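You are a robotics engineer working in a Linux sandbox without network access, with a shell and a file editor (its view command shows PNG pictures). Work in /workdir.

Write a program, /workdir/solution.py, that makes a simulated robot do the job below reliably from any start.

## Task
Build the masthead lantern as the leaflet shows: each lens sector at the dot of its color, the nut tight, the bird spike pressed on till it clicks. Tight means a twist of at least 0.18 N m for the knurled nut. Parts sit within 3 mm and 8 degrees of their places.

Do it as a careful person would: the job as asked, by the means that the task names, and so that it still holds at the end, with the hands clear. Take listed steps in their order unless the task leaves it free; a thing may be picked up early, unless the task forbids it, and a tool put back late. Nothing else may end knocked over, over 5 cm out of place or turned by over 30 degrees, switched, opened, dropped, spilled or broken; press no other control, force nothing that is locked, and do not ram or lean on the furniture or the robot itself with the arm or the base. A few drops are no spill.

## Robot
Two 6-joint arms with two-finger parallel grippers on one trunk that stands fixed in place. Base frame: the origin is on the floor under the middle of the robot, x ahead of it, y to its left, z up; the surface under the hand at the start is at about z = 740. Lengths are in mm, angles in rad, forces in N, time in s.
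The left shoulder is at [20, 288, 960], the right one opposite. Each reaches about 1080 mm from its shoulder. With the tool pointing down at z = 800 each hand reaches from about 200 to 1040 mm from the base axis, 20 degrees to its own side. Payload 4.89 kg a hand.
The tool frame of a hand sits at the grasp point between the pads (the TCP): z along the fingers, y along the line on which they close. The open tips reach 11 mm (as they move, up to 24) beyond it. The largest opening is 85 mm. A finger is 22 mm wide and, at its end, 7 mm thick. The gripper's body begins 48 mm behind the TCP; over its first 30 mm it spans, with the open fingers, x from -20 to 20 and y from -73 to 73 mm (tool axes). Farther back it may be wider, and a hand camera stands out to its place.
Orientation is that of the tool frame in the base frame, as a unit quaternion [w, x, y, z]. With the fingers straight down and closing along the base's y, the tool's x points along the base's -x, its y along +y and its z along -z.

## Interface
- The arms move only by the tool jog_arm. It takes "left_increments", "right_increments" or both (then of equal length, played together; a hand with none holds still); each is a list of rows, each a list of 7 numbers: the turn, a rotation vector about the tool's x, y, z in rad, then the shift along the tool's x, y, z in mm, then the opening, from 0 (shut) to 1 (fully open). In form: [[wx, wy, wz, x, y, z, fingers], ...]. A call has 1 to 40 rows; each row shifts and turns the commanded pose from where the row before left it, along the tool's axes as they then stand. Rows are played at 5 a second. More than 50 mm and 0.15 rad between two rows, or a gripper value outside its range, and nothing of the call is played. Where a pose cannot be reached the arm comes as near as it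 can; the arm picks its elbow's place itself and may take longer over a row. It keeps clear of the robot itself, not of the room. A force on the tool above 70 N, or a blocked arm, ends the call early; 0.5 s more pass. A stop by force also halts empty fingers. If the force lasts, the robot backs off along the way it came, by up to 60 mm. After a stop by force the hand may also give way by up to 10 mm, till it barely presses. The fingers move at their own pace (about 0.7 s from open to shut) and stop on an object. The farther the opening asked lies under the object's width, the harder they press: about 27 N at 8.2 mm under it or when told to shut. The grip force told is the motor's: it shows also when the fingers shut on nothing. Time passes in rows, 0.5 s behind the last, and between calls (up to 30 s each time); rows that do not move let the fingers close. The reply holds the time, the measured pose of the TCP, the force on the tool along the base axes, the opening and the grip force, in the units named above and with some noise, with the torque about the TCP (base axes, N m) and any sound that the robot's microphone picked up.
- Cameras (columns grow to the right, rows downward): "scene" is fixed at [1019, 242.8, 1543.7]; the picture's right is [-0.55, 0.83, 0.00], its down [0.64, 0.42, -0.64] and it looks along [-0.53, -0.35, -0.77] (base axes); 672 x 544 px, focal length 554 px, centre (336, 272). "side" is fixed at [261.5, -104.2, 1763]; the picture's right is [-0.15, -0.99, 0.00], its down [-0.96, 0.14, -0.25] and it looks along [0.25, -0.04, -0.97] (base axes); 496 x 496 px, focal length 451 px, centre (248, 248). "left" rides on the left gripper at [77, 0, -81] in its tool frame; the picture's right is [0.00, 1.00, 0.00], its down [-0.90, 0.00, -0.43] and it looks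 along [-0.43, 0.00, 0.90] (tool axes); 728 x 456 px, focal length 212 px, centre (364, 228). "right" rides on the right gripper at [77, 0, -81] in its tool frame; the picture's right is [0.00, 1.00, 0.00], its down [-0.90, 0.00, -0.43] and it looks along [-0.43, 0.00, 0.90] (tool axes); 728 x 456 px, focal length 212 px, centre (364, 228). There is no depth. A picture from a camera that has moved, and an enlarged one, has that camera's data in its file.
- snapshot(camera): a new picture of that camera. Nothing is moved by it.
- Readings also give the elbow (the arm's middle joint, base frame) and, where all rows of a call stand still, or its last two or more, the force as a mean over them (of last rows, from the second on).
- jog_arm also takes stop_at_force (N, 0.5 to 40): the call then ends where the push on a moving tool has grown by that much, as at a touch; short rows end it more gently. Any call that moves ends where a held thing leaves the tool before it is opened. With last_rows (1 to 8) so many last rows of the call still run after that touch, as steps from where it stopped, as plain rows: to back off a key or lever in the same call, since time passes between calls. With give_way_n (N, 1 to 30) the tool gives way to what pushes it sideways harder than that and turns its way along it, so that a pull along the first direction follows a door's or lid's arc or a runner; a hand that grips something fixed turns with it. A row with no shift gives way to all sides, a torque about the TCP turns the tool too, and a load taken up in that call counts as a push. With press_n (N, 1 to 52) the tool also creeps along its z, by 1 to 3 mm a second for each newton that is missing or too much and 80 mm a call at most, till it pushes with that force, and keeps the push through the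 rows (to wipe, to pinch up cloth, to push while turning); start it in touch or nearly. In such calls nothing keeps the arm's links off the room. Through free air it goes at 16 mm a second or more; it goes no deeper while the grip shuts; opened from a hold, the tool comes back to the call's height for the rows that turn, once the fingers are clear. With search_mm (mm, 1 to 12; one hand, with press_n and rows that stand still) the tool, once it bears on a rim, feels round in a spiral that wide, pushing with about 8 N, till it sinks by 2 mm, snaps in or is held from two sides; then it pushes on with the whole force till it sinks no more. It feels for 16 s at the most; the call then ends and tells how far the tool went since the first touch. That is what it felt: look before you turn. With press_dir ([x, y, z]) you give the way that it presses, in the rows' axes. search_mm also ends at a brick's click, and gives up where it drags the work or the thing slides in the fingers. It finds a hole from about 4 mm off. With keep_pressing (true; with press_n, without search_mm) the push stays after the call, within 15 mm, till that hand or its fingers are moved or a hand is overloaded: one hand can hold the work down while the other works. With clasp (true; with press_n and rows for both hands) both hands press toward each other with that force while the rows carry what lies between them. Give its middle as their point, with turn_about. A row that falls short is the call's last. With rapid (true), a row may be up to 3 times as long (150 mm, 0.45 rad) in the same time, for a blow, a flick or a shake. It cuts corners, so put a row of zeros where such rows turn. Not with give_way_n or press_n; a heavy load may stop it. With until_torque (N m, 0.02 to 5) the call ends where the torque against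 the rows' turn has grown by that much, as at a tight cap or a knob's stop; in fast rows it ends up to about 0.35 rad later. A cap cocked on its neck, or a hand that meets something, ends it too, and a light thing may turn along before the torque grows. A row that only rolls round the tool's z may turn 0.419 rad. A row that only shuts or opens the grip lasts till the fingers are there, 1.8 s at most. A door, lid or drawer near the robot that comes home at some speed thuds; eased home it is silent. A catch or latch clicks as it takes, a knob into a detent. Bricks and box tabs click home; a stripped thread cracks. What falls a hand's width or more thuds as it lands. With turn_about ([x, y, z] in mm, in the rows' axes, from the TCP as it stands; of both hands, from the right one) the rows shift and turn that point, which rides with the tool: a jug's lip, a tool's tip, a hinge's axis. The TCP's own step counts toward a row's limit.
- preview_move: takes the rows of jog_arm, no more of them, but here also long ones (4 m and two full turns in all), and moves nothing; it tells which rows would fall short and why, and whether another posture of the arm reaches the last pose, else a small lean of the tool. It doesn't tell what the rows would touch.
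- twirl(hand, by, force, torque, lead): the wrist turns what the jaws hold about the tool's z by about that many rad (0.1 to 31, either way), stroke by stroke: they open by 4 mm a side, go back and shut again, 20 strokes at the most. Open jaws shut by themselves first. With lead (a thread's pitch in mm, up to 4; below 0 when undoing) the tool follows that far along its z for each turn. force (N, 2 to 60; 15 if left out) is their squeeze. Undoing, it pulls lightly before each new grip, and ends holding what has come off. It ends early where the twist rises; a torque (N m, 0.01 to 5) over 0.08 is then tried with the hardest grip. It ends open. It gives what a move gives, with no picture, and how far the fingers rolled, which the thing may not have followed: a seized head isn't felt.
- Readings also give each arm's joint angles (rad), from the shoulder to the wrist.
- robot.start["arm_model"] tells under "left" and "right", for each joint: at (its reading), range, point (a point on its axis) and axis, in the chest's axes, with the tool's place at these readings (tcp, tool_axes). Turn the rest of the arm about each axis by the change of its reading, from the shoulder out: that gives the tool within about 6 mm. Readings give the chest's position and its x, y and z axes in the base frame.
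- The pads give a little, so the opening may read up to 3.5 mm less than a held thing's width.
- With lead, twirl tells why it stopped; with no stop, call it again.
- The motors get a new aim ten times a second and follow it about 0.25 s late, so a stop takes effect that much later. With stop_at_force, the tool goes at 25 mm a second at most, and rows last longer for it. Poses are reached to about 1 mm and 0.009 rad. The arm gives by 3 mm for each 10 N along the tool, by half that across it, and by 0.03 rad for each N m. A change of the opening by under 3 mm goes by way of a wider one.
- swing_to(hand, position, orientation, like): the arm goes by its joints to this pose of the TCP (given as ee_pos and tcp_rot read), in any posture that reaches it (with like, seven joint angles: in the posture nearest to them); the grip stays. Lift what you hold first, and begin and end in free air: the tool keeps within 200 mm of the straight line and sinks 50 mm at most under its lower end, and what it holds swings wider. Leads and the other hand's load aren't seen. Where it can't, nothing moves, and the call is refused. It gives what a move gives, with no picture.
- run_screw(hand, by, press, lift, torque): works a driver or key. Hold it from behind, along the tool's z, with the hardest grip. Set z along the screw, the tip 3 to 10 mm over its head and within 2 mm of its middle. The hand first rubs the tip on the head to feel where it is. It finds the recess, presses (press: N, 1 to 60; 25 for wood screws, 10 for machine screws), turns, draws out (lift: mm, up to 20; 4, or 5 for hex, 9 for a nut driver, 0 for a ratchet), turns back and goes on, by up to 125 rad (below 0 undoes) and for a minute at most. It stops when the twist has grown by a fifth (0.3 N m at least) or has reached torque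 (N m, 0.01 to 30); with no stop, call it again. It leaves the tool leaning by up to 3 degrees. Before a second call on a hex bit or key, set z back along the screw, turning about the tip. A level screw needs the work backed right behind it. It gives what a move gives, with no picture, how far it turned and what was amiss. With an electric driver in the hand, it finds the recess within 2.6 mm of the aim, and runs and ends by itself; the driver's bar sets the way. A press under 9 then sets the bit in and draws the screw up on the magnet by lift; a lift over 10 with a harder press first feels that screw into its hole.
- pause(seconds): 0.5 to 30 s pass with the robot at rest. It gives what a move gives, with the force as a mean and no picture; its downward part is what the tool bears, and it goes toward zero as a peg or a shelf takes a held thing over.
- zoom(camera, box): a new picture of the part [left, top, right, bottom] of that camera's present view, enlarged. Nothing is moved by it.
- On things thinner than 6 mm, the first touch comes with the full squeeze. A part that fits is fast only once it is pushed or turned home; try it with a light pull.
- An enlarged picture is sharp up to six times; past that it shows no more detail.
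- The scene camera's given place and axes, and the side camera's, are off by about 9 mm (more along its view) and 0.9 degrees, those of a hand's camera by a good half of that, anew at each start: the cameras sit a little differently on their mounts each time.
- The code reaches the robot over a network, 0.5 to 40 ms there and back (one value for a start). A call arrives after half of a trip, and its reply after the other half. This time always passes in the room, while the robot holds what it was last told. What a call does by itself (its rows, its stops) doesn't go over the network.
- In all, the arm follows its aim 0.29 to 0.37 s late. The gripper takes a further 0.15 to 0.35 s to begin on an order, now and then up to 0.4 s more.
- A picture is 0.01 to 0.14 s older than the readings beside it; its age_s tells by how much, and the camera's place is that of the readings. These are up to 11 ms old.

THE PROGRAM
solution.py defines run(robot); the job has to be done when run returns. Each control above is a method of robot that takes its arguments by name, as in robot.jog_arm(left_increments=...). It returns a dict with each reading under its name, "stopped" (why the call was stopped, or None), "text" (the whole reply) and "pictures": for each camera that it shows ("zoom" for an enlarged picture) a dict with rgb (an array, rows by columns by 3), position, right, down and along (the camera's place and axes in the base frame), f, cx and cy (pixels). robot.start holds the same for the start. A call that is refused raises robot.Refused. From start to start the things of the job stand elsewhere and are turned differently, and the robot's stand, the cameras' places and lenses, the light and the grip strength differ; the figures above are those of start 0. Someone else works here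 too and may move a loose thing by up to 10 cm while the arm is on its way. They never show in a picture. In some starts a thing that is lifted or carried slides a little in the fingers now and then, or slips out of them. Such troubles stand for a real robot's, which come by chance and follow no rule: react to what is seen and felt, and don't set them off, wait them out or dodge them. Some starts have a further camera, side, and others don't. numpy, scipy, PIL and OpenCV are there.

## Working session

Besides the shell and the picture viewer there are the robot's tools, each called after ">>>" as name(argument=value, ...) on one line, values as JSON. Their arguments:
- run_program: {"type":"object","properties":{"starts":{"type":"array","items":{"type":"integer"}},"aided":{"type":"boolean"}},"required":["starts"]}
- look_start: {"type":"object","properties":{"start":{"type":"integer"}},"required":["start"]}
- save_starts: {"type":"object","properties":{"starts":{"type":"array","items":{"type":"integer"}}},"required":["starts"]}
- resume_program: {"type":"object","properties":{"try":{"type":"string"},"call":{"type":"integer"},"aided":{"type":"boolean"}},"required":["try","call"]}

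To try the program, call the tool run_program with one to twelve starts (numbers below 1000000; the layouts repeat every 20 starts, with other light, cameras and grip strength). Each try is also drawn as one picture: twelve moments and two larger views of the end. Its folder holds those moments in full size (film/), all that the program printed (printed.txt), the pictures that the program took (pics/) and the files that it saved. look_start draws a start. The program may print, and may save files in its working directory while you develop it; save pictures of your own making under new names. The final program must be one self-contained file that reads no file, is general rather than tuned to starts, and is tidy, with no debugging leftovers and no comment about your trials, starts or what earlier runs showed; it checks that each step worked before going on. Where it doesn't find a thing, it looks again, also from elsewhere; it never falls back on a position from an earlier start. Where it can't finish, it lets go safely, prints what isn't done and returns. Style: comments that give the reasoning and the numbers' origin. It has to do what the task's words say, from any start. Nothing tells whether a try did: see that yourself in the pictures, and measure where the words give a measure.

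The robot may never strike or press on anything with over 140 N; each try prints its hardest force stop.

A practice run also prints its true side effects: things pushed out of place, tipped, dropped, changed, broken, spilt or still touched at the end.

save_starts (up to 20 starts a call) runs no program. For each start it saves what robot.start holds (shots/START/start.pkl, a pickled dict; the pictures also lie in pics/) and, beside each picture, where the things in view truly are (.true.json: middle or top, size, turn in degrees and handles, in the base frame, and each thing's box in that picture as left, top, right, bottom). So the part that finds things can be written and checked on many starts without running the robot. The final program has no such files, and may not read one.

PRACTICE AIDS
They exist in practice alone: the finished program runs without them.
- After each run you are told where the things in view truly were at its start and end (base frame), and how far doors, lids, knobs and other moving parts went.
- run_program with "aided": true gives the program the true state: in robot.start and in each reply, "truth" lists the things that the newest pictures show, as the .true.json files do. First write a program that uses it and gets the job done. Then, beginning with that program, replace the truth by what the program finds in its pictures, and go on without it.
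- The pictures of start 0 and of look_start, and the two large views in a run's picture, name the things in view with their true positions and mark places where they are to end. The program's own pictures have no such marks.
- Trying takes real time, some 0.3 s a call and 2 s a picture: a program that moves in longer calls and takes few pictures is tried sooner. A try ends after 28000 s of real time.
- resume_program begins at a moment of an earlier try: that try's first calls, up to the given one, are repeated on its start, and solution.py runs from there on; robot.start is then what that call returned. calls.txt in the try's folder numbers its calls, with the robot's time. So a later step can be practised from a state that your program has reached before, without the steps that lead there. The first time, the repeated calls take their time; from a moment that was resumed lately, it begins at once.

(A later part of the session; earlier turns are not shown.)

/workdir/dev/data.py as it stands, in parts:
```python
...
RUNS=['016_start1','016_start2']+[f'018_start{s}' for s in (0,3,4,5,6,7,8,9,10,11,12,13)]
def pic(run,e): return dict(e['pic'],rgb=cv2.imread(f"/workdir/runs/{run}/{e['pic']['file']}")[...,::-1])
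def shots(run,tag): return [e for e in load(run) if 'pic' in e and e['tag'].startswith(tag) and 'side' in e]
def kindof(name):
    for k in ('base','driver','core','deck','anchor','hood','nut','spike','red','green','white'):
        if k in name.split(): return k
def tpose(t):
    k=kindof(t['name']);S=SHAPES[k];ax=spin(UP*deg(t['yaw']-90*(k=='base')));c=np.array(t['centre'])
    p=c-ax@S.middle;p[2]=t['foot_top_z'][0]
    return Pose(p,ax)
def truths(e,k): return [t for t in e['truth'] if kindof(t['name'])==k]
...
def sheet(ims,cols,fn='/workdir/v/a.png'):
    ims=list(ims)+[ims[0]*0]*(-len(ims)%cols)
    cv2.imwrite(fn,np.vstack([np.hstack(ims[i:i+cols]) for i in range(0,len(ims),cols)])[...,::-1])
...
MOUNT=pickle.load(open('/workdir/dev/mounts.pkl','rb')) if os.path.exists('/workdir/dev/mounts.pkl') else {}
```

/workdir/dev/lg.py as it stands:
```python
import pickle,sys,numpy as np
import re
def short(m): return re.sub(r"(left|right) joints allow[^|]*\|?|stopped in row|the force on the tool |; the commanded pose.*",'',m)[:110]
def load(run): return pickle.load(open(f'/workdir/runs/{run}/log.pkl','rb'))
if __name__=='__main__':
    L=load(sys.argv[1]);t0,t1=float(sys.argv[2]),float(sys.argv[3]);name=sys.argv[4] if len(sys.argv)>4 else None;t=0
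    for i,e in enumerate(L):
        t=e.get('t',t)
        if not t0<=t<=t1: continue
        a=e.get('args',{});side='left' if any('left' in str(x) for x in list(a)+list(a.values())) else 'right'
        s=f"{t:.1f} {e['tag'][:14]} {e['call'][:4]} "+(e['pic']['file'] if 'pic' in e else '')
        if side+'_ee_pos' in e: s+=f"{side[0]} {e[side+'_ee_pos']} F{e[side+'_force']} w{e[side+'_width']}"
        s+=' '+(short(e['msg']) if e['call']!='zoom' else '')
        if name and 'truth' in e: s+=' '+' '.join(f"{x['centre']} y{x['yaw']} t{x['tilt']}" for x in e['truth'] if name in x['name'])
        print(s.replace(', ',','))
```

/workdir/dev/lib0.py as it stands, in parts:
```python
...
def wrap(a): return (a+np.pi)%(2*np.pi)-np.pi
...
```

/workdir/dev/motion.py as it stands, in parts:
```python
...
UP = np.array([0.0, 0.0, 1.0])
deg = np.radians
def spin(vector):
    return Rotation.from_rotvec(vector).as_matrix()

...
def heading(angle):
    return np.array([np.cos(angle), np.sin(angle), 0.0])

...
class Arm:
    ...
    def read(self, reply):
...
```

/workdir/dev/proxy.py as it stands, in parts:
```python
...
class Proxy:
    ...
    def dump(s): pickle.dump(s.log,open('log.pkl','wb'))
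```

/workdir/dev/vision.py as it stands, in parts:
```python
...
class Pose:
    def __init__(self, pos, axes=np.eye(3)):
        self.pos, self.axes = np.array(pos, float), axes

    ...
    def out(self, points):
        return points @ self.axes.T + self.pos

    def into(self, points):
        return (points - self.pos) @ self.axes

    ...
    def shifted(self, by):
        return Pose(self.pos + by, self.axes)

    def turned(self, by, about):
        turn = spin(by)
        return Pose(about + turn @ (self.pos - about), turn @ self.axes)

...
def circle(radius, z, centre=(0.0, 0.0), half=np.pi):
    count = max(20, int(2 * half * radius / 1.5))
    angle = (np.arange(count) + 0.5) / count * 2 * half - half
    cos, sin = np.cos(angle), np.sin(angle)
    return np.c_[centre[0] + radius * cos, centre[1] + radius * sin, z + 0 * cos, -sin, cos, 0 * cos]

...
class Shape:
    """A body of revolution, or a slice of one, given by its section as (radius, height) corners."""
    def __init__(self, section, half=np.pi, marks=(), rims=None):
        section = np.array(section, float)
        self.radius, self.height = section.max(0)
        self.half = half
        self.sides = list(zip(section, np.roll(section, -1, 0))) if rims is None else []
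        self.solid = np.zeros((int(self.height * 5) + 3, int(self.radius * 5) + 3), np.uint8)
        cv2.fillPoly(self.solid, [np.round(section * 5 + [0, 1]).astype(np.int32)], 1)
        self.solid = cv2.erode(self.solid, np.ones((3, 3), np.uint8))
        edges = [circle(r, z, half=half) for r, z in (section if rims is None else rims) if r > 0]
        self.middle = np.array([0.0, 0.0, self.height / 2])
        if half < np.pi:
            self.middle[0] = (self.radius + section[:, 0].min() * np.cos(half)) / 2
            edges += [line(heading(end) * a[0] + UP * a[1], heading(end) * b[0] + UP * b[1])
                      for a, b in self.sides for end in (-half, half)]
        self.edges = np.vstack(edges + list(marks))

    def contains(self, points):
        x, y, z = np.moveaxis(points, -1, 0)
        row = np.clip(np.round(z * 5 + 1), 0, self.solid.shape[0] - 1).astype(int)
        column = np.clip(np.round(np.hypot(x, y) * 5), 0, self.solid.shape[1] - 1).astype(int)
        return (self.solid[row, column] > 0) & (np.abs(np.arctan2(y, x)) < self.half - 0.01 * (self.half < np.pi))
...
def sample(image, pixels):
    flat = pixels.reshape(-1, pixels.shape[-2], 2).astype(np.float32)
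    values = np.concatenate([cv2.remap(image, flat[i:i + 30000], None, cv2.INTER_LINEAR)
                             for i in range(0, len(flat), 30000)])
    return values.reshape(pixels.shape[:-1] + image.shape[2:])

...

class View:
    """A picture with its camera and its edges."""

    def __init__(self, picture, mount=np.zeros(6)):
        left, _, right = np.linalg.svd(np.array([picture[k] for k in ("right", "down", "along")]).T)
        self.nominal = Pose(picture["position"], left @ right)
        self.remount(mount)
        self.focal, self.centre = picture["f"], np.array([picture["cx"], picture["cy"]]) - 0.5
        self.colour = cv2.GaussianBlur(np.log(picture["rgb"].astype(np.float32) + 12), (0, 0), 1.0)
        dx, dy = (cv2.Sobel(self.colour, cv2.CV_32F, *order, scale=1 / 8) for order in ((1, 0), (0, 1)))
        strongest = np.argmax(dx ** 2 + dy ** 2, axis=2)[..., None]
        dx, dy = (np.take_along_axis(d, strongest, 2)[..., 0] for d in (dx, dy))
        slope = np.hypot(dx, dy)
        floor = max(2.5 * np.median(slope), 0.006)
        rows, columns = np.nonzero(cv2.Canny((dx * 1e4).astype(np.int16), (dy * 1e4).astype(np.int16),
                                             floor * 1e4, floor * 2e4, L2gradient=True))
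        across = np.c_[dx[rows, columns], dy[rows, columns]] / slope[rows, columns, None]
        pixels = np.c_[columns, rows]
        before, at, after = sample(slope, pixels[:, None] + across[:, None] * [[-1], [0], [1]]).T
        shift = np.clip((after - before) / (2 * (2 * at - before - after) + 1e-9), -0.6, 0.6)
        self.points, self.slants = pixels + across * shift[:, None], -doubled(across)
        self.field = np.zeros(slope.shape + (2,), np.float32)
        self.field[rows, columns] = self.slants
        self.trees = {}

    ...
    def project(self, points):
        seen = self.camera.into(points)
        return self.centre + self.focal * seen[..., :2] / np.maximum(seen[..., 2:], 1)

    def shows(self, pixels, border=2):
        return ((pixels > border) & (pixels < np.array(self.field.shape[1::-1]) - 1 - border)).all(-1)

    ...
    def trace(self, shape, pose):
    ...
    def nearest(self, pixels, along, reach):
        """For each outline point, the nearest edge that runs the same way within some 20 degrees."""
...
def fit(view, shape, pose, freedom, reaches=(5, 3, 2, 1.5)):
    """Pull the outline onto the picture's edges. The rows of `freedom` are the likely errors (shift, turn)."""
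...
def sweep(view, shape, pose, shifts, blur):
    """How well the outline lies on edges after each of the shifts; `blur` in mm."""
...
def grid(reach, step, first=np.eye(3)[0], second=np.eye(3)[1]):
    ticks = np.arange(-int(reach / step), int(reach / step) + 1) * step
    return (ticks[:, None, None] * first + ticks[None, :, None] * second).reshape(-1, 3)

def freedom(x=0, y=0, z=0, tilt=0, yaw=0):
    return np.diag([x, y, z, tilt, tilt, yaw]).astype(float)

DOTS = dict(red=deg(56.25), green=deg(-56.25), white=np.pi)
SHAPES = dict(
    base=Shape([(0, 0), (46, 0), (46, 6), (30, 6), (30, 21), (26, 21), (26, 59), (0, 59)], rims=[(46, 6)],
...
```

View /workdir/v/a.png

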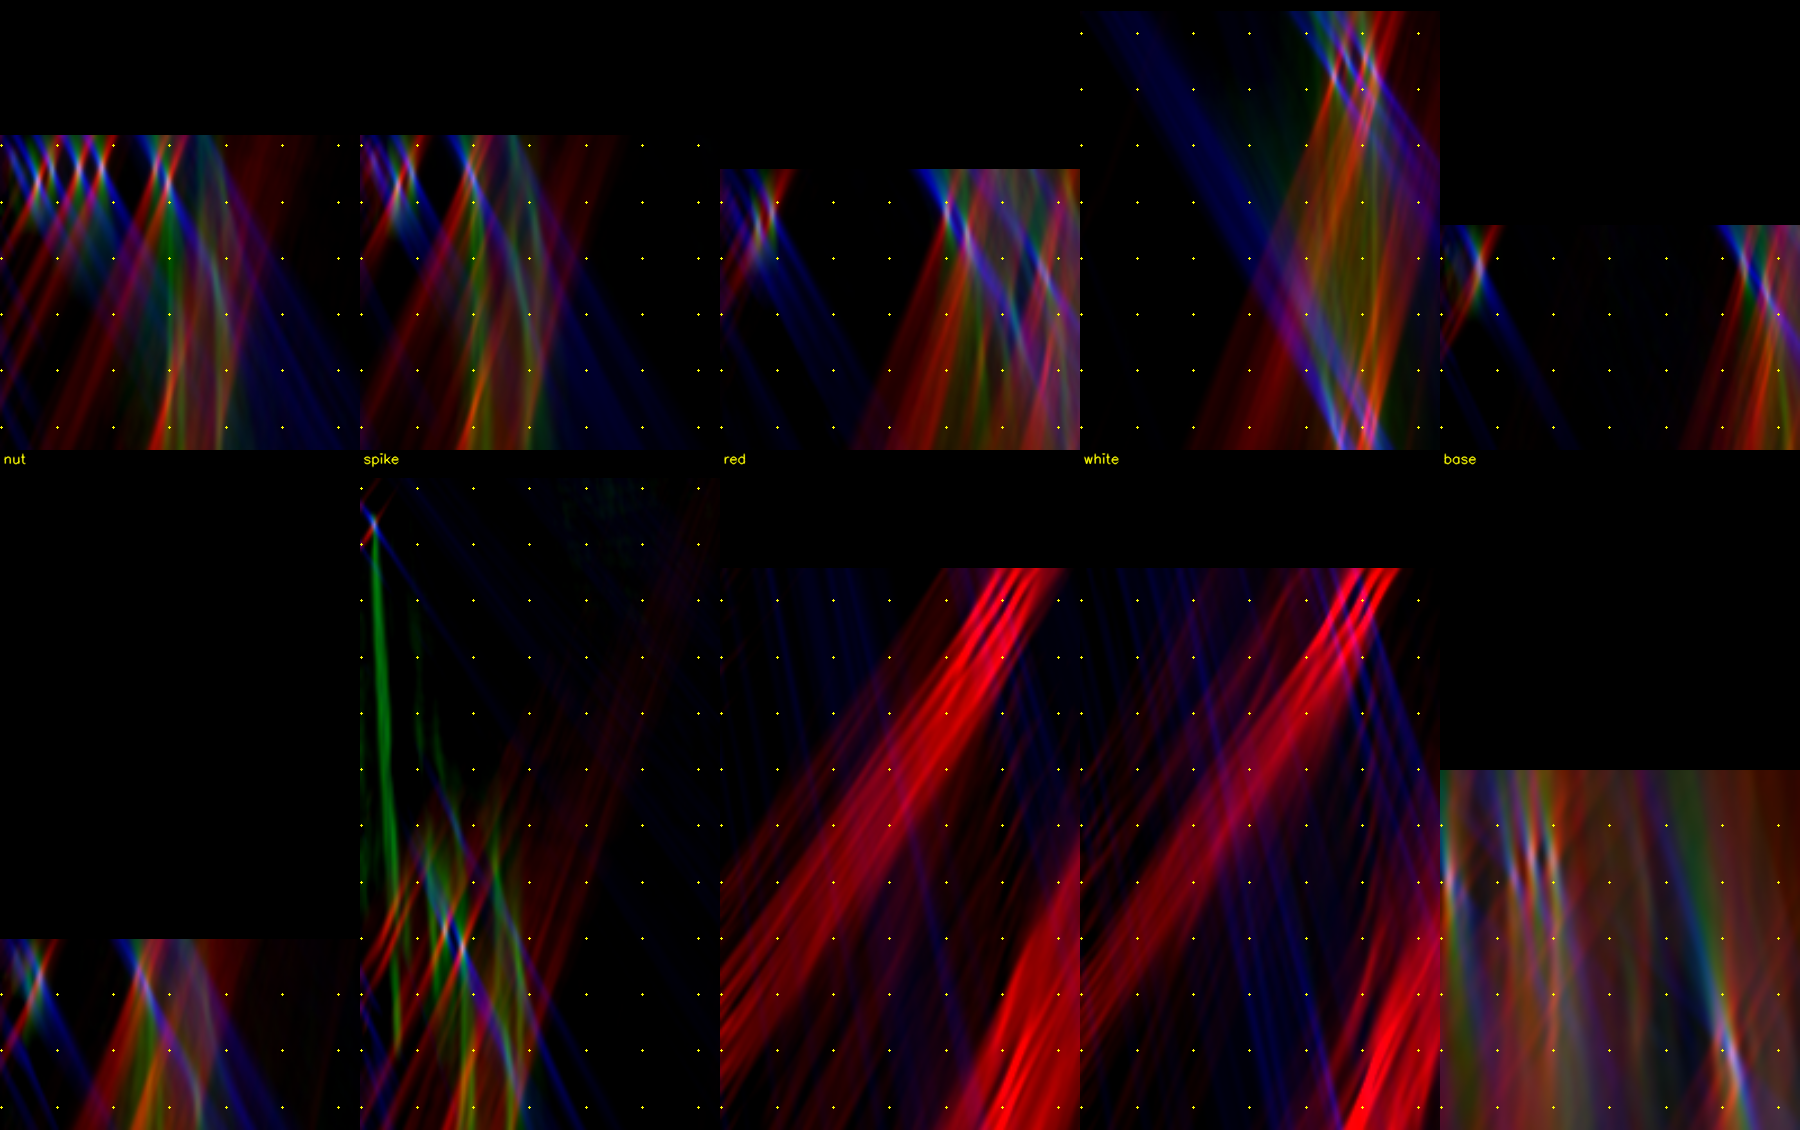

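View /workdir/v/b.png

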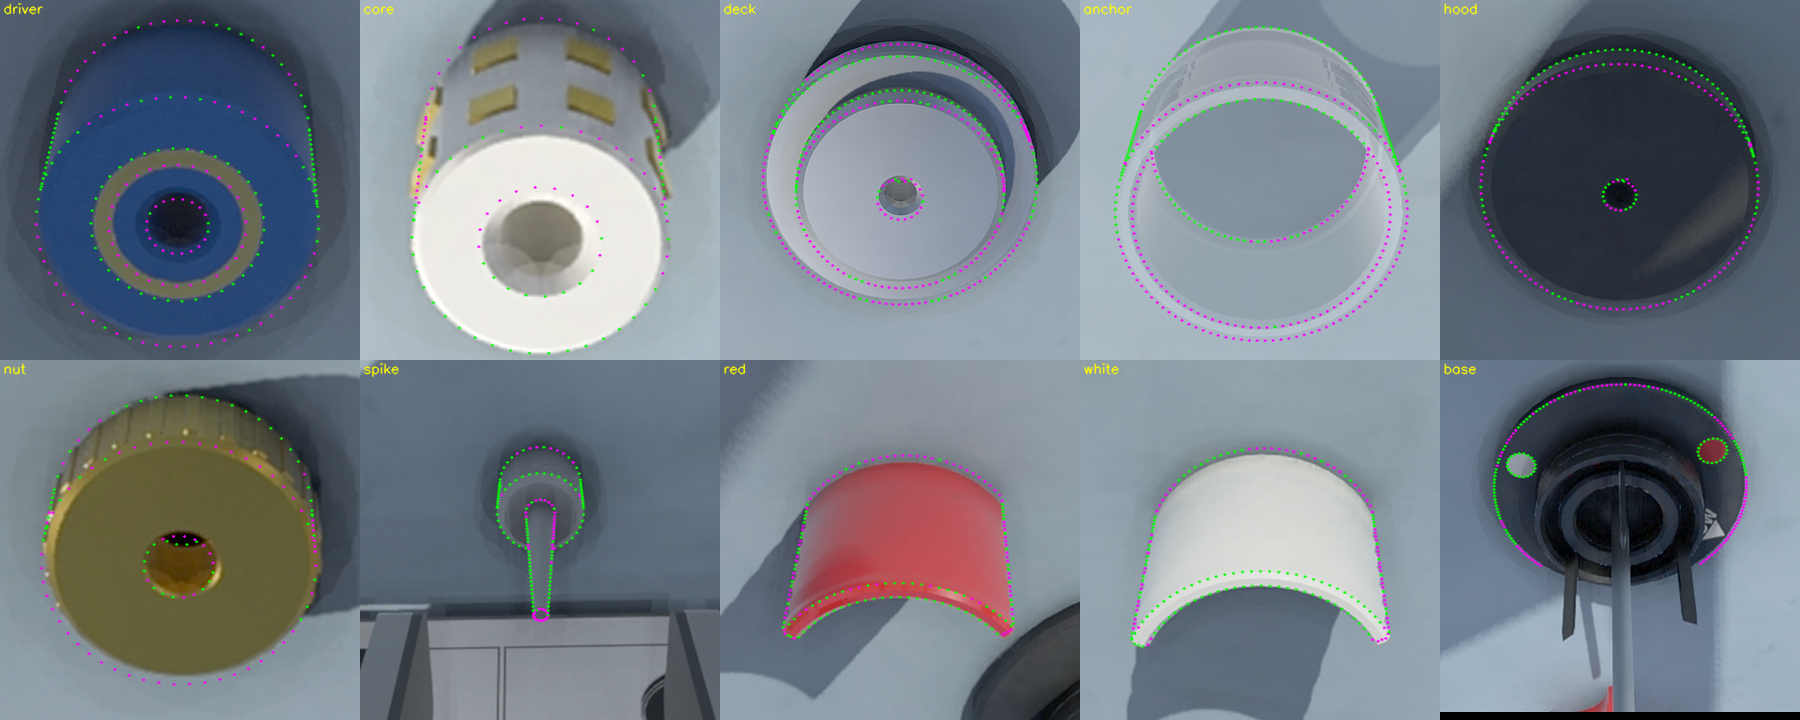

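```bash
cd /workdir/dev; cat > t_sec.py <<'E'
from data import *
SEC=dict(driver=([(14,0),(15,1),(15,20.8),(13.8,22),(4.6,22),(3.3,20.7),(3.3,0)],[(7,22),(9,22)]),
core=([(10,0),(10,21.5),(9.6,22),(4.6,22),(3.3,20.7),(3.3,0)],[]),
deck=([(22,0),(22,5),(28.5,5),(29,6),(29,13),(28,14),(22,14),(22,17),(20,19),(4.7,19),(3.4,17.5),(3.4,0)],[]),
anchor=([(25.3,0),(26,1),(26,32),(25.3,33),(23.5,33),(22.7,31.8),(22.7,1.2),(23.5,0)],[]),
hood=([(22,0),(22,5),(29,5),(29,12),(27,14),(3.5,14),(3.5,0)],[]),
nut=([(12.5,0),(13,.5),(13,10.2),(12.3,11),(3.5,11),(3.5,0)],[]),
spike=([(9,0),(9,14),(7.5,15.5),(3.2,15.5),(1.3,52),(0,52),(0,0)],[]),
red=([(25.3,0),(26,1),(26,43),(25.3,44),(23.5,44),(22.8,43),(22.8,1),(23.5,0)],[]),
white=([(25.3,0),(26,1),(26,43),(25.3,44),(23.5,44),(22.8,43),(22.8,1),(23.5,0)],[]))
HALF=dict(red=deg(52.7),white=deg(64))
for k,(sec,mk) in SEC.items():
    V=[];C=np.array(sec+mk,float);n=len(sec);half=HALF.get(k,np.pi);H=C[:,1].max()
    mk_=lambda:Shape(C[:n],half,[circle(*c) for c in C[n:]])
    for run in RUNS:
        for e in shots(run,'near '+k)[-1:]+shots(run,'gripped '+k)[-1:]+(shots(run,'gripped green')[-1:] if k=='red' else []):
            if (run,e['side']) not in MOUNT: continue
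            v=View(pic(run,e),MOUNT[run,e['side']][0]);del v.colour,v.field;v.field=np.zeros((456,728,0))
            T=min((tpose(t) for t in truths(e,'green' if 'green' in e['tag'] else k)),key=lambda t:np.linalg.norm(t.pos-e['pos']));V.append([v,T,T])
    for it in range(8):
        S=mk_();A=np.zeros((len(C),2,2));b=np.zeros((len(C),2));cnt=np.zeros((len(C),2));sc=[]
        for x in V:
            v,P,T=x;P,s=fit(v,S,P,freedom(1,1,0,0,.02*(half<3)),(5,3,2) if it==0 else (2,));x[1]=P;sc.append(s)
            X,px,al=v.trace(S,P);L=P.into(X);rz=np.c_[np.hypot(L[:,0],L[:,1]),L[:,2]];d=np.linalg.norm(rz[:,None]-C,axis=2);idx=d.argmin(1);on=d.min(1)<1e-3
            nm=al[:,::-1]*[1,-1];rad=(X-P.pos)*[1,1,0];rad/=np.linalg.norm(rad,axis=1,keepdims=True)
            J=np.stack([((v.project(X+.01*m)-px)*nm).sum(1)*100 for m in(rad,UP)],1);f,ed=v.nearest(px,al,3 if it<3 else 2);g=np.zeros(len(X));g[f]=((ed-px[f])*nm[f]).sum(1)
            for i in range(len(C)):
                m=on&(idx==i);cnt[i]+=m.sum(),(m&f).sum();m&=f;A[i]+=J[m].T@J[m];b[i]+=J[m].T@g[m]
        for i in range(len(C)):
            if C[i,1] in(0,H): C[i,0]+=1.5*b[i,0]/(A[i,0,0]+50)
            else: C[i]+=1.5*np.linalg.solve(A[i]+np.eye(2)*(50+.02*A[i,0,0]),b[i])
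    E=np.array([(P.pos-T.pos)[:2] for v,P,T in V])
    print(k,'sc %.2f'%np.mean(sc),E.mean(0),E.std(0),' '.join('(%.1f,%.1f)%d'%(*c,100*m/(a+1e-9)) for c,(a,m) in zip(C,cnt) if a>0))
E
python t_sec.py
```

```text
driver sc 0.87 [-0.01  0.02] [0.54 0.57] (14.3,0.0)98 (14.9,1.3)97 (14.9,20.6)85 (13.8,22.0)85 (4.5,22.0)84 (3.3,20.8)97 (6.9,22.0)99 (9.0,22.0)99
core sc 0.77 [-0.1  -0.12] [0.41 0.44] (9.8,0.0)89 (10.0,21.3)76 (9.5,22.0)87 (4.5,22.0)84 (3.3,20.7)91
deck sc 0.88 [-0.11 -0.04] [0.47 0.47] (29.0,5.4)97 (29.0,5.4)97 (29.0,13.3)86 (28.4,14.0)88 (21.8,14.2)91 (21.9,17.1)93 (20.1,19.0)95 (4.5,19.0)91 (3.4,17.7)87
anchor sc 0.76 [-0.02 -0.07] [0.39 0.39] (26.0,0.9)85 (26.0,31.9)79 (25.2,33.0)76 (23.6,33.0)65 (22.4,31.4)83 (22.5,0.3)89 (22.6,0.0)90
hood sc 0.83 [ 0.   -0.01] [0.45 0.4 ] (29.0,5.8)97 (28.9,11.9)84 (27.0,14.0)88 (3.4,14.0)97 (3.8,0.0)32
nut sc 0.85 [-0.02 -0.08] [0.47 0.43] (12.7,0.0)98 (13.1,1.0)96 (12.9,10.0)88 (12.2,11.0)92 (3.5,11.0)96 (3.6,0.0)79
spike sc 0.71 [ 0.17 -0.14] [0.46 0.45] (8.9,0.0)72 (9.0,14.3)74 (7.5,15.8)85 (3.2,15.6)46 (1.1,52.0)61
red sc 0.70 [-0.13 -0.  ] [0.45 0.55] (25.1,0.0)95 (26.0,1.3)86 (25.8,42.8)70 (25.2,44.0)83 (23.7,44.0)94 (22.6,42.3)89 (22.6,0.4)90
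white sc 0.72 [-0.15  0.  ] [0.45 0.5 ] (25.1,0.0)95 (25.9,1.2)92 (25.9,42.9)73 (25.2,44.0)88 (23.6,44.0)87 (22.4,42.3)88 (22.5,0.5)98
```

```bash
cd /workdir/dev; python - <<'E'
s=open('vision.py').read()
a=s.index("SHAPES = dict(")
s=s[:a]+'''def mirrored(half, height):
    """A section whose upper half is the mirror image of the lower one, given from outside to inside."""
    outer, inner = half
    return (outer + [(r, height - z) for r, z in outer[::-1]]
            + [(r, height - z) for r, z in inner] + inner[::-1])

LENS = [(25.2, 0), (26, 1.2)], [(23.6, 0), (22.5, 1.5)]
SHAPES = dict(
    base=Shape([(0, 0), (46, 0), (46, 6), (30, 6), (30, 22), (26, 22), (26, 59), (0, 59)], rims=[(45.6, 5.5)],
               marks=[circle(5, 6.4, 38 * heading(a)) for a in DOTS.values()]),
    driver=Shape(mirrored(([(14, 0), (15, 1.3)], [(4.5, 0), (3.3, 1.2)]), 22), marks=[circle(7, 22), circle(9, 22)]),
    core=Shape(mirrored(([(9.5, 0), (10, 0.7)], [(4.5, 0), (3.3, 1.2)]), 22)),
    deck=Shape(mirrored(([(20.1, 0), (22, 1.9), (22, 5), (28.4, 5), (29, 5.7)], [(4.5, 0), (3.4, 1.3)]), 19)),
    anchor=Shape(mirrored(LENS, 33)),
    hood=Shape([(20.1, 0), (22, 1.9), (22, 5), (28.4, 5), (29, 5.7), (29, 12), (27, 14), (3.4, 14), (3.4, 1.3), (4.5, 0)]),
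    nut=Shape(mirrored(([(12.3, 0), (13, 1)], [(3.5, 0)]), 11)),
    spike=Shape([(9, 0), (9, 14.3), (7.5, 15.8), (3.2, 15.8), (1.1, 52), (0, 52), (0, 0)]),
    red=Shape(mirrored(LENS, 44), deg(52.7)),
    white=Shape(mirrored(LENS, 44), deg(64)))
SHAPES["green"] = SHAPES["red"]
'''
open('vision.py','w').write(s)
E
cat > t_col.py <<'E'
from data import *
ims=[]
for run in RUNS:
    o=[]
    for i in (4,10):
        e=shots(run,'survey')[i];p=pic(run,e);c=cv2.GaussianBlur(np.log(p['rgb'].astype('f4')+12),(0,0),1.5);a=c[...,2]-c[...,0];b=c[...,1]-(c[...,0]+c[...,2])/2;l=c.mean(2)
        l0=np.percentile(l,70);lit=abs(l-l0)<.1;sh=(l<l0-.45)&(l>l0-.9)&(a>.2)
        o.append('l %.2f a %.2f b %.2f sh %.2f %.2f %.2f'%(l0,np.median(a[lit]),np.median(b[lit]),np.median(l[sh])-l0,np.median(a[sh])-np.median(a[lit]),np.median(b[sh])-np.median(b[lit])))
        r=a+.2*np.clip(l,l0-.8,l0);r-=np.median(r[a>.12]);r2=b-np.median(b[a>.12])
        if len(ims)<12: ims.append(cv2.resize(np.clip(np.stack([-r*5,abs(r2)*5,r*5],-1)*255,0,255).astype('u1'),(480,300),interpolation=cv2.INTER_AREA))
    print(run[4:],*o,sep=' | ')
sheet(ims,4)
E
python t_col.py
```

```text
start1 | l 4.98 a 0.28 b 0.01 sh -0.52 0.14 -0.03 | l 4.97 a 0.29 b 0.02 sh -0.57 0.14 -0.03
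start2 | l 5.07 a 0.22 b 0.02 sh -0.49 0.13 -0.04 | l 5.07 a 0.22 b 0.02 sh -0.53 0.14 -0.04
start0 | l 4.92 a 0.25 b 0.01 sh -0.53 0.14 -0.03 | l 4.90 a 0.25 b 0.02 sh -0.54 0.14 -0.03
start3 | l 5.02 a 0.24 b 0.03 sh -0.56 0.14 -0.03 | l 5.09 a 0.25 b 0.02 sh -0.57 0.14 -0.03
start4 | l 4.87 a 0.19 b 0.01 sh -0.53 0.14 -0.03 | l 4.99 a 0.31 b 0.02 sh -0.57 0.14 -0.03
start5 | l 5.11 a 0.22 b 0.01 sh -0.52 0.13 -0.04 | l 5.07 a 0.23 b 0.02 sh -0.54 0.14 -0.05
start6 | l 5.13 a 0.23 b 0.01 sh -0.55 0.14 -0.02 | l 5.11 a 0.28 b 0.01 sh -0.57 0.13 -0.02
start7 | l 5.07 a 0.26 b 0.01 sh -0.53 0.13 -0.03 | l 5.03 a 0.22 b 0.01 sh -0.50 0.14 -0.03
start8 | l 5.12 a 0.13 b 0.01 sh -0.53 0.13 -0.04 | l 5.09 a 0.19 b 0.02 sh -0.55 0.13 -0.04
start9 | l 4.92 a 0.20 b 0.01 sh -0.54 0.13 -0.03 | l 5.11 a 0.27 b 0.02 sh -0.56 0.14 -0.03
start10 | l 5.11 a 0.20 b 0.03 sh -0.55 0.14 -0.02 | l 5.09 a 0.26 b 0.03 sh -0.55 0.14 -0.02
start11 | l 5.00 a 0.34 b 0.01 sh -0.54 0.14 -0.03 | l 4.99 a 0.30 b 0.01 sh -0.56 0.14 -0.03
start12 | l 5.13 a 0.27 b 0.01 sh -0.51 0.14 -0.03 | l 4.94 a 0.25 b 0.02 sh -0.53 0.14 -0.03
start13 | l 5.17 a 0.26 b 0.02 sh -0.56 0.13 -0.05 | l 4.91 a 0.34 b 0.04 sh -0.57 0.14 -0.05
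```

View /workdir/v/a.png

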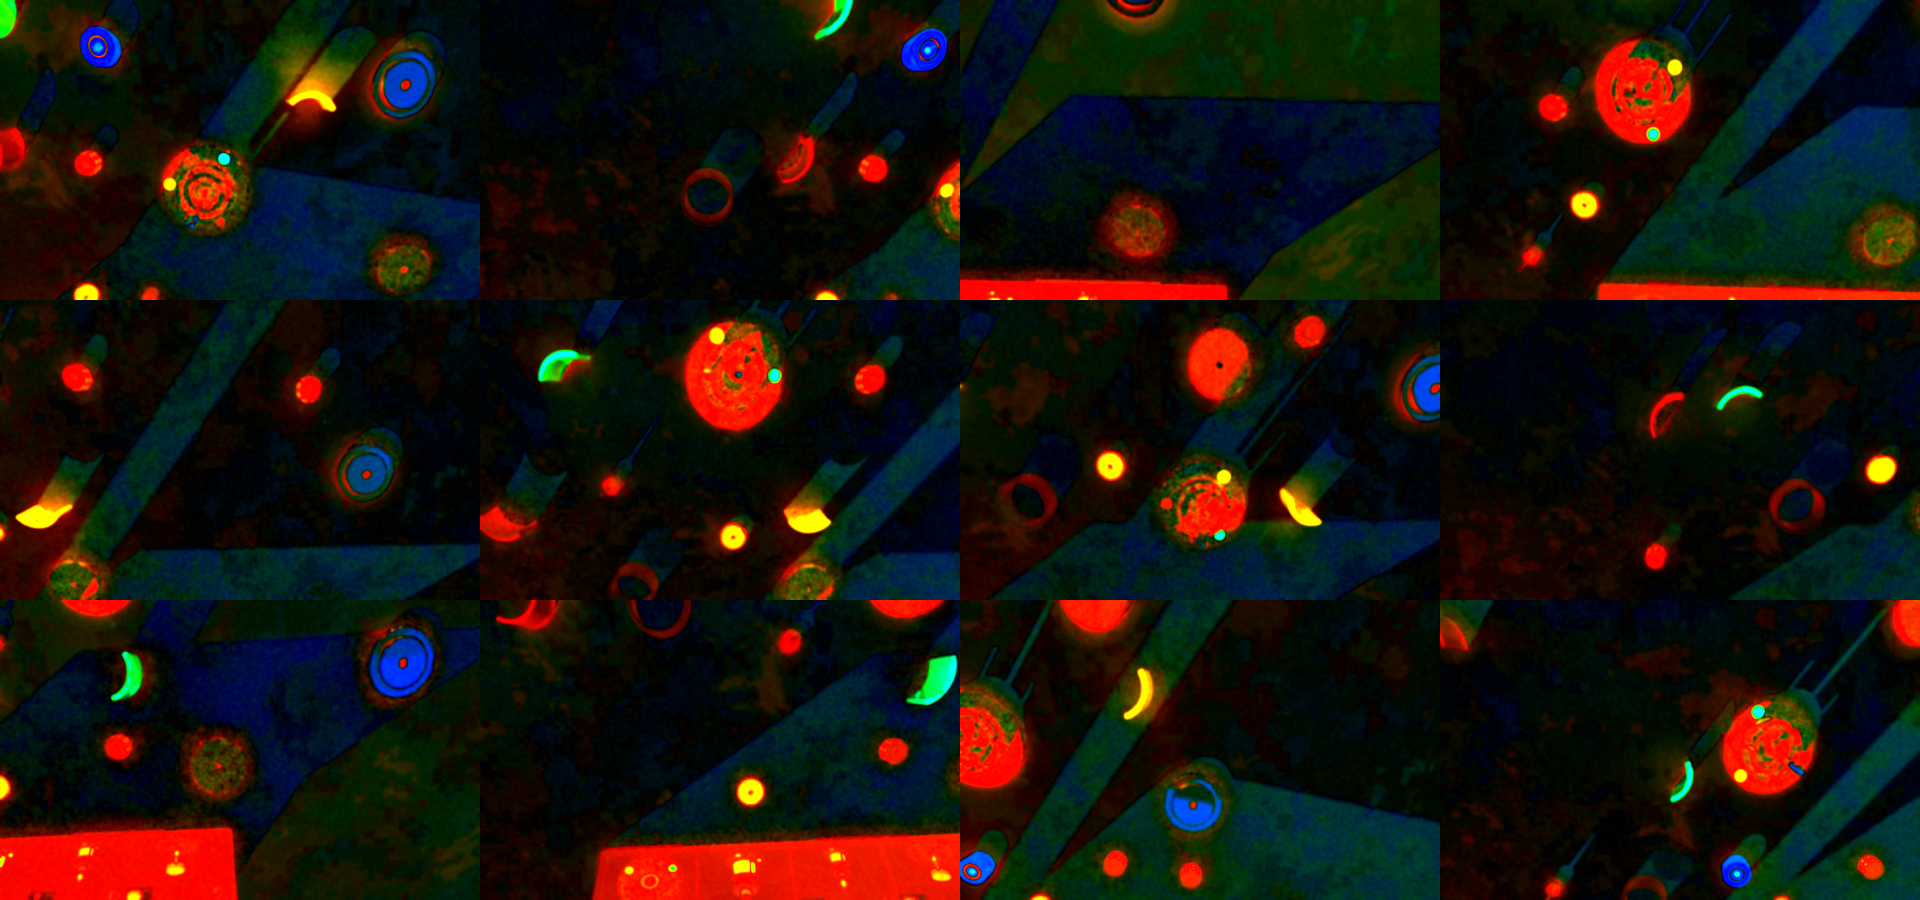

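```bash
cd /workdir/dev; cat > t_col.py <<'E'
from data import *
W=np.array([[-1+.26/3,.26/3,1+.26/3],[-.5-.055/3,1-.055/3,-.5-.055/3]])
RAD=dict(base=43,driver=12,core=7,deck=13,anchor=24.3,hood=16,nut=8,spike=6,red=24.3,green=24.3,white=24.3);D={k:[] for k in RAD};TT=[]
for run in RUNS:
    for side in ('left','right'):
        es=[e for e in shots(run,'survey') if e['side']==side];V=[View(pic(run,e),MOUNT.get((run,side),[np.zeros(6)])[0]) for e in es]
        C=[v.colour@W.T for v in V];t=np.median(np.array([c[::4,::4] for c in C]).reshape(-1,2),0)
        for e in shots(run,'find')[::3]:
            if e['side']==side: TT.append(np.median((View(pic(run,e)).colour@W.T)[:250].reshape(-1,2),0)-t)
        if (run,side) not in MOUNT: continue
        for e,v,c in zip(es,V,C):
            for tr in e['truth']:
                k=kindof(tr['name'])
                if not k: continue
                P=tpose(tr);S=SHAPES[k];u=v.project(P.out(circle(RAD[k],dict(base=6,spike=15.8).get(k,S.height),half=S.half*.9)[:,:3]))
                if v.shows(u).all(): D[k].append(np.median(sample(c.astype('f4'),u),0)-t)
print('table',np.percentile(TT,[0,5,50,95,100],axis=0).T)
for k,d in D.items(): print(k,len(d),*np.percentile(d,[0,10,50,90,100],axis=0).T)
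E
python t_col.py
```

```text
table [[-0.43 -0.39  0.    0.03  0.03]
 [-0.01 -0.01  0.    0.02  0.03]]
base 18 [-0.37 -0.37 -0.32 -0.28 -0.26] [0.03 0.03 0.03 0.04 0.04]
driver 24 [0.12 0.56 0.81 0.9  0.95] [-0.05 -0.01  0.02  0.04  0.05]
core 37 [-0.21 -0.19 -0.18 -0.16 -0.15] [-0.04 -0.03 -0.03 -0.02 -0.01]
deck 19 [-0.09 -0.04  0.11  0.23  0.28] [-0.05 -0.04 -0.03 -0.03 -0.03]
anchor 18 [-0.07 -0.06 -0.04 -0.01 -0.  ] [-0.01 -0.01 -0.01 -0.    0.  ]
hood 19 [-0.36 -0.34 -0.26 -0.22 -0.2 ] [0.   0.01 0.02 0.02 0.03]
nut 21 [-1.44 -1.38 -1.26 -1.13 -1.11] [0.32 0.32 0.33 0.34 0.35]
spike 28 [-0.27 -0.26 -0.22 -0.19 -0.17] [-0.01 -0.01  0.    0.01  0.01]
red 16 [-1.75 -1.61 -1.11 -0.88 -0.82] [-0.73 -0.68 -0.52 -0.39 -0.39]
green 20 [-0.01  0.09  0.2   0.31  0.36] [0.14 0.45 0.69 0.86 0.95]
white 19 [-0.14 -0.14 -0.12 -0.08 -0.06] [-0.04 -0.04 -0.03 -0.01 -0.  ]
```

```bash
cd /workdir/dev; python - <<'E'
s=open('vision.py').read()
s=s.replace("""    def __init__(self, picture, mount=np.zeros(6)):
""","""    def __init__(self, picture, mount=np.zeros(6)):
""")
s=s.replace("""        self.colour = cv2.GaussianBlur(np.log(picture["rgb"].astype(np.float32) + 12), (0, 0), 1.0)
        dx, dy = (cv2.Sobel(self.colour,""","""        self.colour = cv2.GaussianBlur(np.log(picture["rgb"].astype(np.float32) + 12), (0, 0), 1.0)
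        self.tint = self.colour @ TINT.T
        dx, dy = (cv2.Sobel(self.colour,""")
s=s.replace("class View:","""TINT = np.float32([[-1, 0, 1], [-0.5, 1, -0.5]]) + np.float32([[0.26], [-0.055]]) / 3

class View:""")
s=s.replace("""    def shows(self""","""    def hit(self, pixel, z):
        ray = self.camera.axes @ np.append((pixel - self.centre) / self.focal, 1)
        return self.camera.pos + ray * (z - self.camera.pos[2]) / ray[2]

    def shows(self""")
s=s.replace("""        self.edges = np.vstack(edges + list(marks))
""","""        self.edges = np.vstack(edges + list(marks))
        rows, columns = np.nonzero(self.solid)
        some = np.linspace(0, len(rows) - 1, 60).astype(int)
        angle = (np.arange(60) * 0.618 % 1 * 2 - 1) * half
        self.body = np.c_[columns[some] * np.cos(angle), columns[some] * np.sin(angle), rows[some] - 1] / 5
""")
s+='''
TINTS = dict(base=(-0.55, -0.16, -0.06, 0.12), hood=(-0.55, -0.13, -0.06, 0.12), driver=(0.35, 2, -0.2, 0.2),
             core=(-0.45, -0.1, -0.1, 0.12), spike=(-0.4, -0.1, -0.06, 0.06), white=(-0.3, -0.05, -0.08, 0.05),
             anchor=(-0.2, -0.02, -0.06, 0.05), deck=(-0.35, 0.45, -0.1, 0.05),
             nut=(-2.5, -0.6, 0.12, 0.6), red=(-3, -0.35, -1.5, -0.15), green=(-0.4, 1, 0.12, 2))

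def tinted(tint, kind):
    low, high, least, most = TINTS[kind]
    return (tint[..., 0] > low) & (tint[..., 0] < high) & (tint[..., 1] > least) & (tint[..., 1] < most)

def stands_out(view, table_z):
    """Pixels that differ in tint from the table top around them."""
    if not hasattr(view, "foreground"):
        scale = view.scale(view.hit(np.array(view.tint.shape[1::-1]) / 2, table_z))
        small = cv2.resize(view.tint, None, fx=0.2 / scale, fy=0.2 / scale, interpolation=cv2.INTER_AREA)
        bare = (np.abs(small) < [0.08, 0.05]).all(-1).astype(np.float32)
        share = cv2.GaussianBlur(bare, (0, 0), 6)
        around = cv2.GaussianBlur(small * bare[..., None], (0, 0), 6) / (share[..., None] + 0.02)
        around, share = (cv2.resize(a, view.tint.shape[1::-1]) for a in (around, share))
        differs = np.linalg.norm(cv2.GaussianBlur(view.tint, (0, 0), 0.6 * scale) - around, axis=2)
        view.foreground = (differs > 0.045) & (share > 0.2)
    return view.foreground

def resting(kind, fallen):
    """The ways a part can lie on a table, its middle over the origin, and the turns worth trying for each."""
    shape = SHAPES[kind]
    around = deg(np.arange(0, 360, 10))
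    ways = [(0, around if shape.half < np.pi or kind == "base" else [0])]
    if fallen and shape.half < np.pi:
        ways += [(np.pi / 2, around[:18]), (-np.pi / 2, around[:18])]
    elif fallen:
        ways += [(np.pi, [0])] * (kind in ("driver", "hood"))
        ways += [(np.pi / 2, around)] * (kind not in ("deck", "hood"))
    for pitch, turns in ways:
        axes = spin([0, pitch, 0])
        middle = axes @ shape.middle
        pose = Pose([-middle[0], -middle[1], -(shape.edges[:, :3] @ axes[2]).min()], axes)
        yield [pose.turned(UP * turn, 0 * UP) for turn in turns]

def on_table(kind, pose):
    turns = SHAPES[kind].half < np.pi or kind == "base" or abs(pose.axes[2, 2]) < 0.9
    return freedom(2, 2, yaw=0.1 * turns)

def detect(view, kind, table_z, fallen=False, near=None, within=0):
    """Every (support, pose) at which a part of this kind may be resting on the table."""
    shape, found = SHAPES[kind], []
    scale = view.scale(view.hit(np.array(view.tint.shape[1::-1]) / 2, table_z))
    mask = (stands_out(view, table_z) & tinted(view.tint, kind)).astype(np.uint8)
    mask = cv2.morphologyEx(mask, cv2.MORPH_CLOSE, np.ones((int(4 * scale) | 1,) * 2, np.uint8))
    count, _, boxes, _ = cv2.connectedComponentsWithStats(mask)
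    for left, top, wide, high, area in boxes[1:]:
        size = max(wide, high) / scale
        if area < 30 * scale ** 2 or not 0.5 * shape.radius < size < 200:
            continue
        for poses in resting(kind, fallen):
            z = table_z + poses[0].out(shape.middle)[2]
            spot = view.hit(np.array([left + wide / 2, top + high / 2]), z)
            spot[2] = table_z
            reach = abs(size / 2 - shape.radius) + 10
            shifts = grid(reach, 1.5)
            if near is not None:
                shifts = shifts[np.linalg.norm((spot + shifts - near)[:, :2], axis=1) < within]
            if not len(shifts):
                continue
            scores = np.array([sweep(view, shape, pose.shifted(spot), shifts, 1.0) for pose in poses])
            which, where = np.unravel_index(np.argmax(scores), scores.shape)
            pose = poses[which].shifted(spot + shifts[where])
            pose, support = fit(view, shape, pose, on_table(kind, pose))
            tint = np.median(sample(view.tint, view.project(pose.out(shape.body))), axis=0)
            if support > 0.3 and tinted(tint, kind):
                found.append((support, pose))
    return sorted(found, key=lambda item: -item[0])
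'''
open('vision.py','w').write(s)
E
cat >> data.py <<'E'
_T={}
def tabletint(run,side):
    if (run,side) not in _T:
        _T[run,side]=np.median([np.log(pic(run,e)['rgb'][::6,::6].astype('f4')+12)@TINT.T for e in shots(run,'survey') if e['side']==side],axis=(0,1,2))
    return _T[run,side]
def mkview(run,e,cal=True):
    p=pic(run,e);v=View(p,MOUNT.get((run,e['side']),[np.zeros(6)])[0]*cal);v.tint-=tabletint(run,e['side']);v.p=p;return v
E
cat > t_det.py <<'E'
from data import *
import time
from multiprocessing import Pool
cv2.setNumThreads(1)
def one(run):
    out=[];t0=time.time()
    for e in shots(run,sys.argv[1]):
        v=mkview(run,e,sys.argv[1]!='survey')
        for k in (SHAPES if sys.argv[1]=='survey' else [e['tag'].split()[1].rstrip('12')]):
            T=[(kindof(t['name']),tpose(t),t) for t in e['truth'] if kindof(t['name'])];hit=set()
            for s,P in detect(v,k,740):
                m=P.out(SHAPES[k].middle);d=[np.linalg.norm((m-t[2]['centre'])[:2]) for t in T];j=int(np.argmin(d)) if d else 0
                near=T[j][0] if d and d[j]<50 else '-';good=near==k and d[j]<(14 if sys.argv[1]=='survey' else 2) and (SHAPES[k].half>3 or abs(wrap(P.yaw-T[j][1].yaw))<.3)
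                out.append((run,e['pic']['file'],k,s,good,near,P,tuple(T[j][2]['centre']) if d else None));hit.add(j if good else -1)
            for j,(kk,P,t) in enumerate(T):
                if kk==k and j not in hit and P.pos[2]==740 and t['tilt']==0 and v.shows(v.project(P.out(SHAPES[k].edges[:,:3]))).all(): out.append((run,e['pic']['file'],k,0,True,k,P,tuple(t['centre'])))
    return out,time.time()-t0
with Pool(2) as p: R=p.map(one,RUNS)
print([int(t) for _,t in R]);R=sum([r for r,_ in R],[]);pickle.dump(R,open('det.pkl','wb'))
for k in SHAPES:
    g={}
    for r in R:
        if r[2]==k and r[4]: key=r[0],r[1],r[7];g[key]=max(g.get(key,0),r[3])
    if not g: continue
    b=sorted([(r[3],r[5]) for r in R if r[2]==k and not r[4]],reverse=True)
    print(k,len(g),np.sort(list(g.values()))[:6],'med %.2f'%np.median(list(g.values())),'| false',len(b),' '.join('%.2f%s'%x for x in b[:7]))
E
OMP_NUM_THREADS=1 python t_det.py survey
```

```text
[61, 44, 55, 41, 64, 44, 34, 44, 44, 65, 72, 48, 40, 68]
base 22 [0. 0. 0. 0. 0. 0.] med 0.59 | false 14 0.56hood 0.51hood 0.47hood 0.46hood 0.44hood 0.44hood 0.40hood
driver 32 [0.   0.   0.   0.   0.   0.45] med 0.77 | false 4 0.83driver 0.76driver 0.73driver 0.73driver
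core 57 [0.   0.   0.32 0.4  0.42 0.47] med 0.78 | false 50 0.82core 0.73core 0.56spike 0.53spike 0.51spike 0.50spike 0.50spike
deck 29 [0.   0.   0.46 0.57 0.59 0.59] med 0.76 | false 58 0.65deck 0.51hood 0.50anchor 0.50anchor 0.49hood 0.48anchor 0.47hood
anchor 28 [0.41 0.41 0.45 0.53 0.55 0.57] med 0.77 | false 29 0.66deck 0.59deck 0.56deck 0.56deck 0.53deck 0.52deck 0.51deck
hood 30 [0.   0.33 0.4  0.44 0.48 0.52] med 0.71 | false 22 0.62base 0.58base 0.58base 0.57base 0.57base 0.57base 0.55base
nut 30 [0.   0.41 0.46 0.54 0.6  0.64] med 0.77 | false 1 0.73nut
spike 33 [0.   0.   0.31 0.36 0.41 0.48] med 0.63 | false 34 0.55spike 0.38base 0.38core 0.37- 0.35nut 0.35base 0.35core
red 24 [0.42 0.49 0.62 0.64 0.66 0.66] med 0.72 | false 0 
white 28 [0.   0.36 0.47 0.49 0.52 0.54] med 0.67 | false 140 0.77anchor 0.75anchor 0.74anchor 0.71anchor 0.69anchor 0.69hood 0.68anchor
green 26 [0.46 0.47 0.54 0.55 0.56 0.57] med 0.72 | false 0 
```

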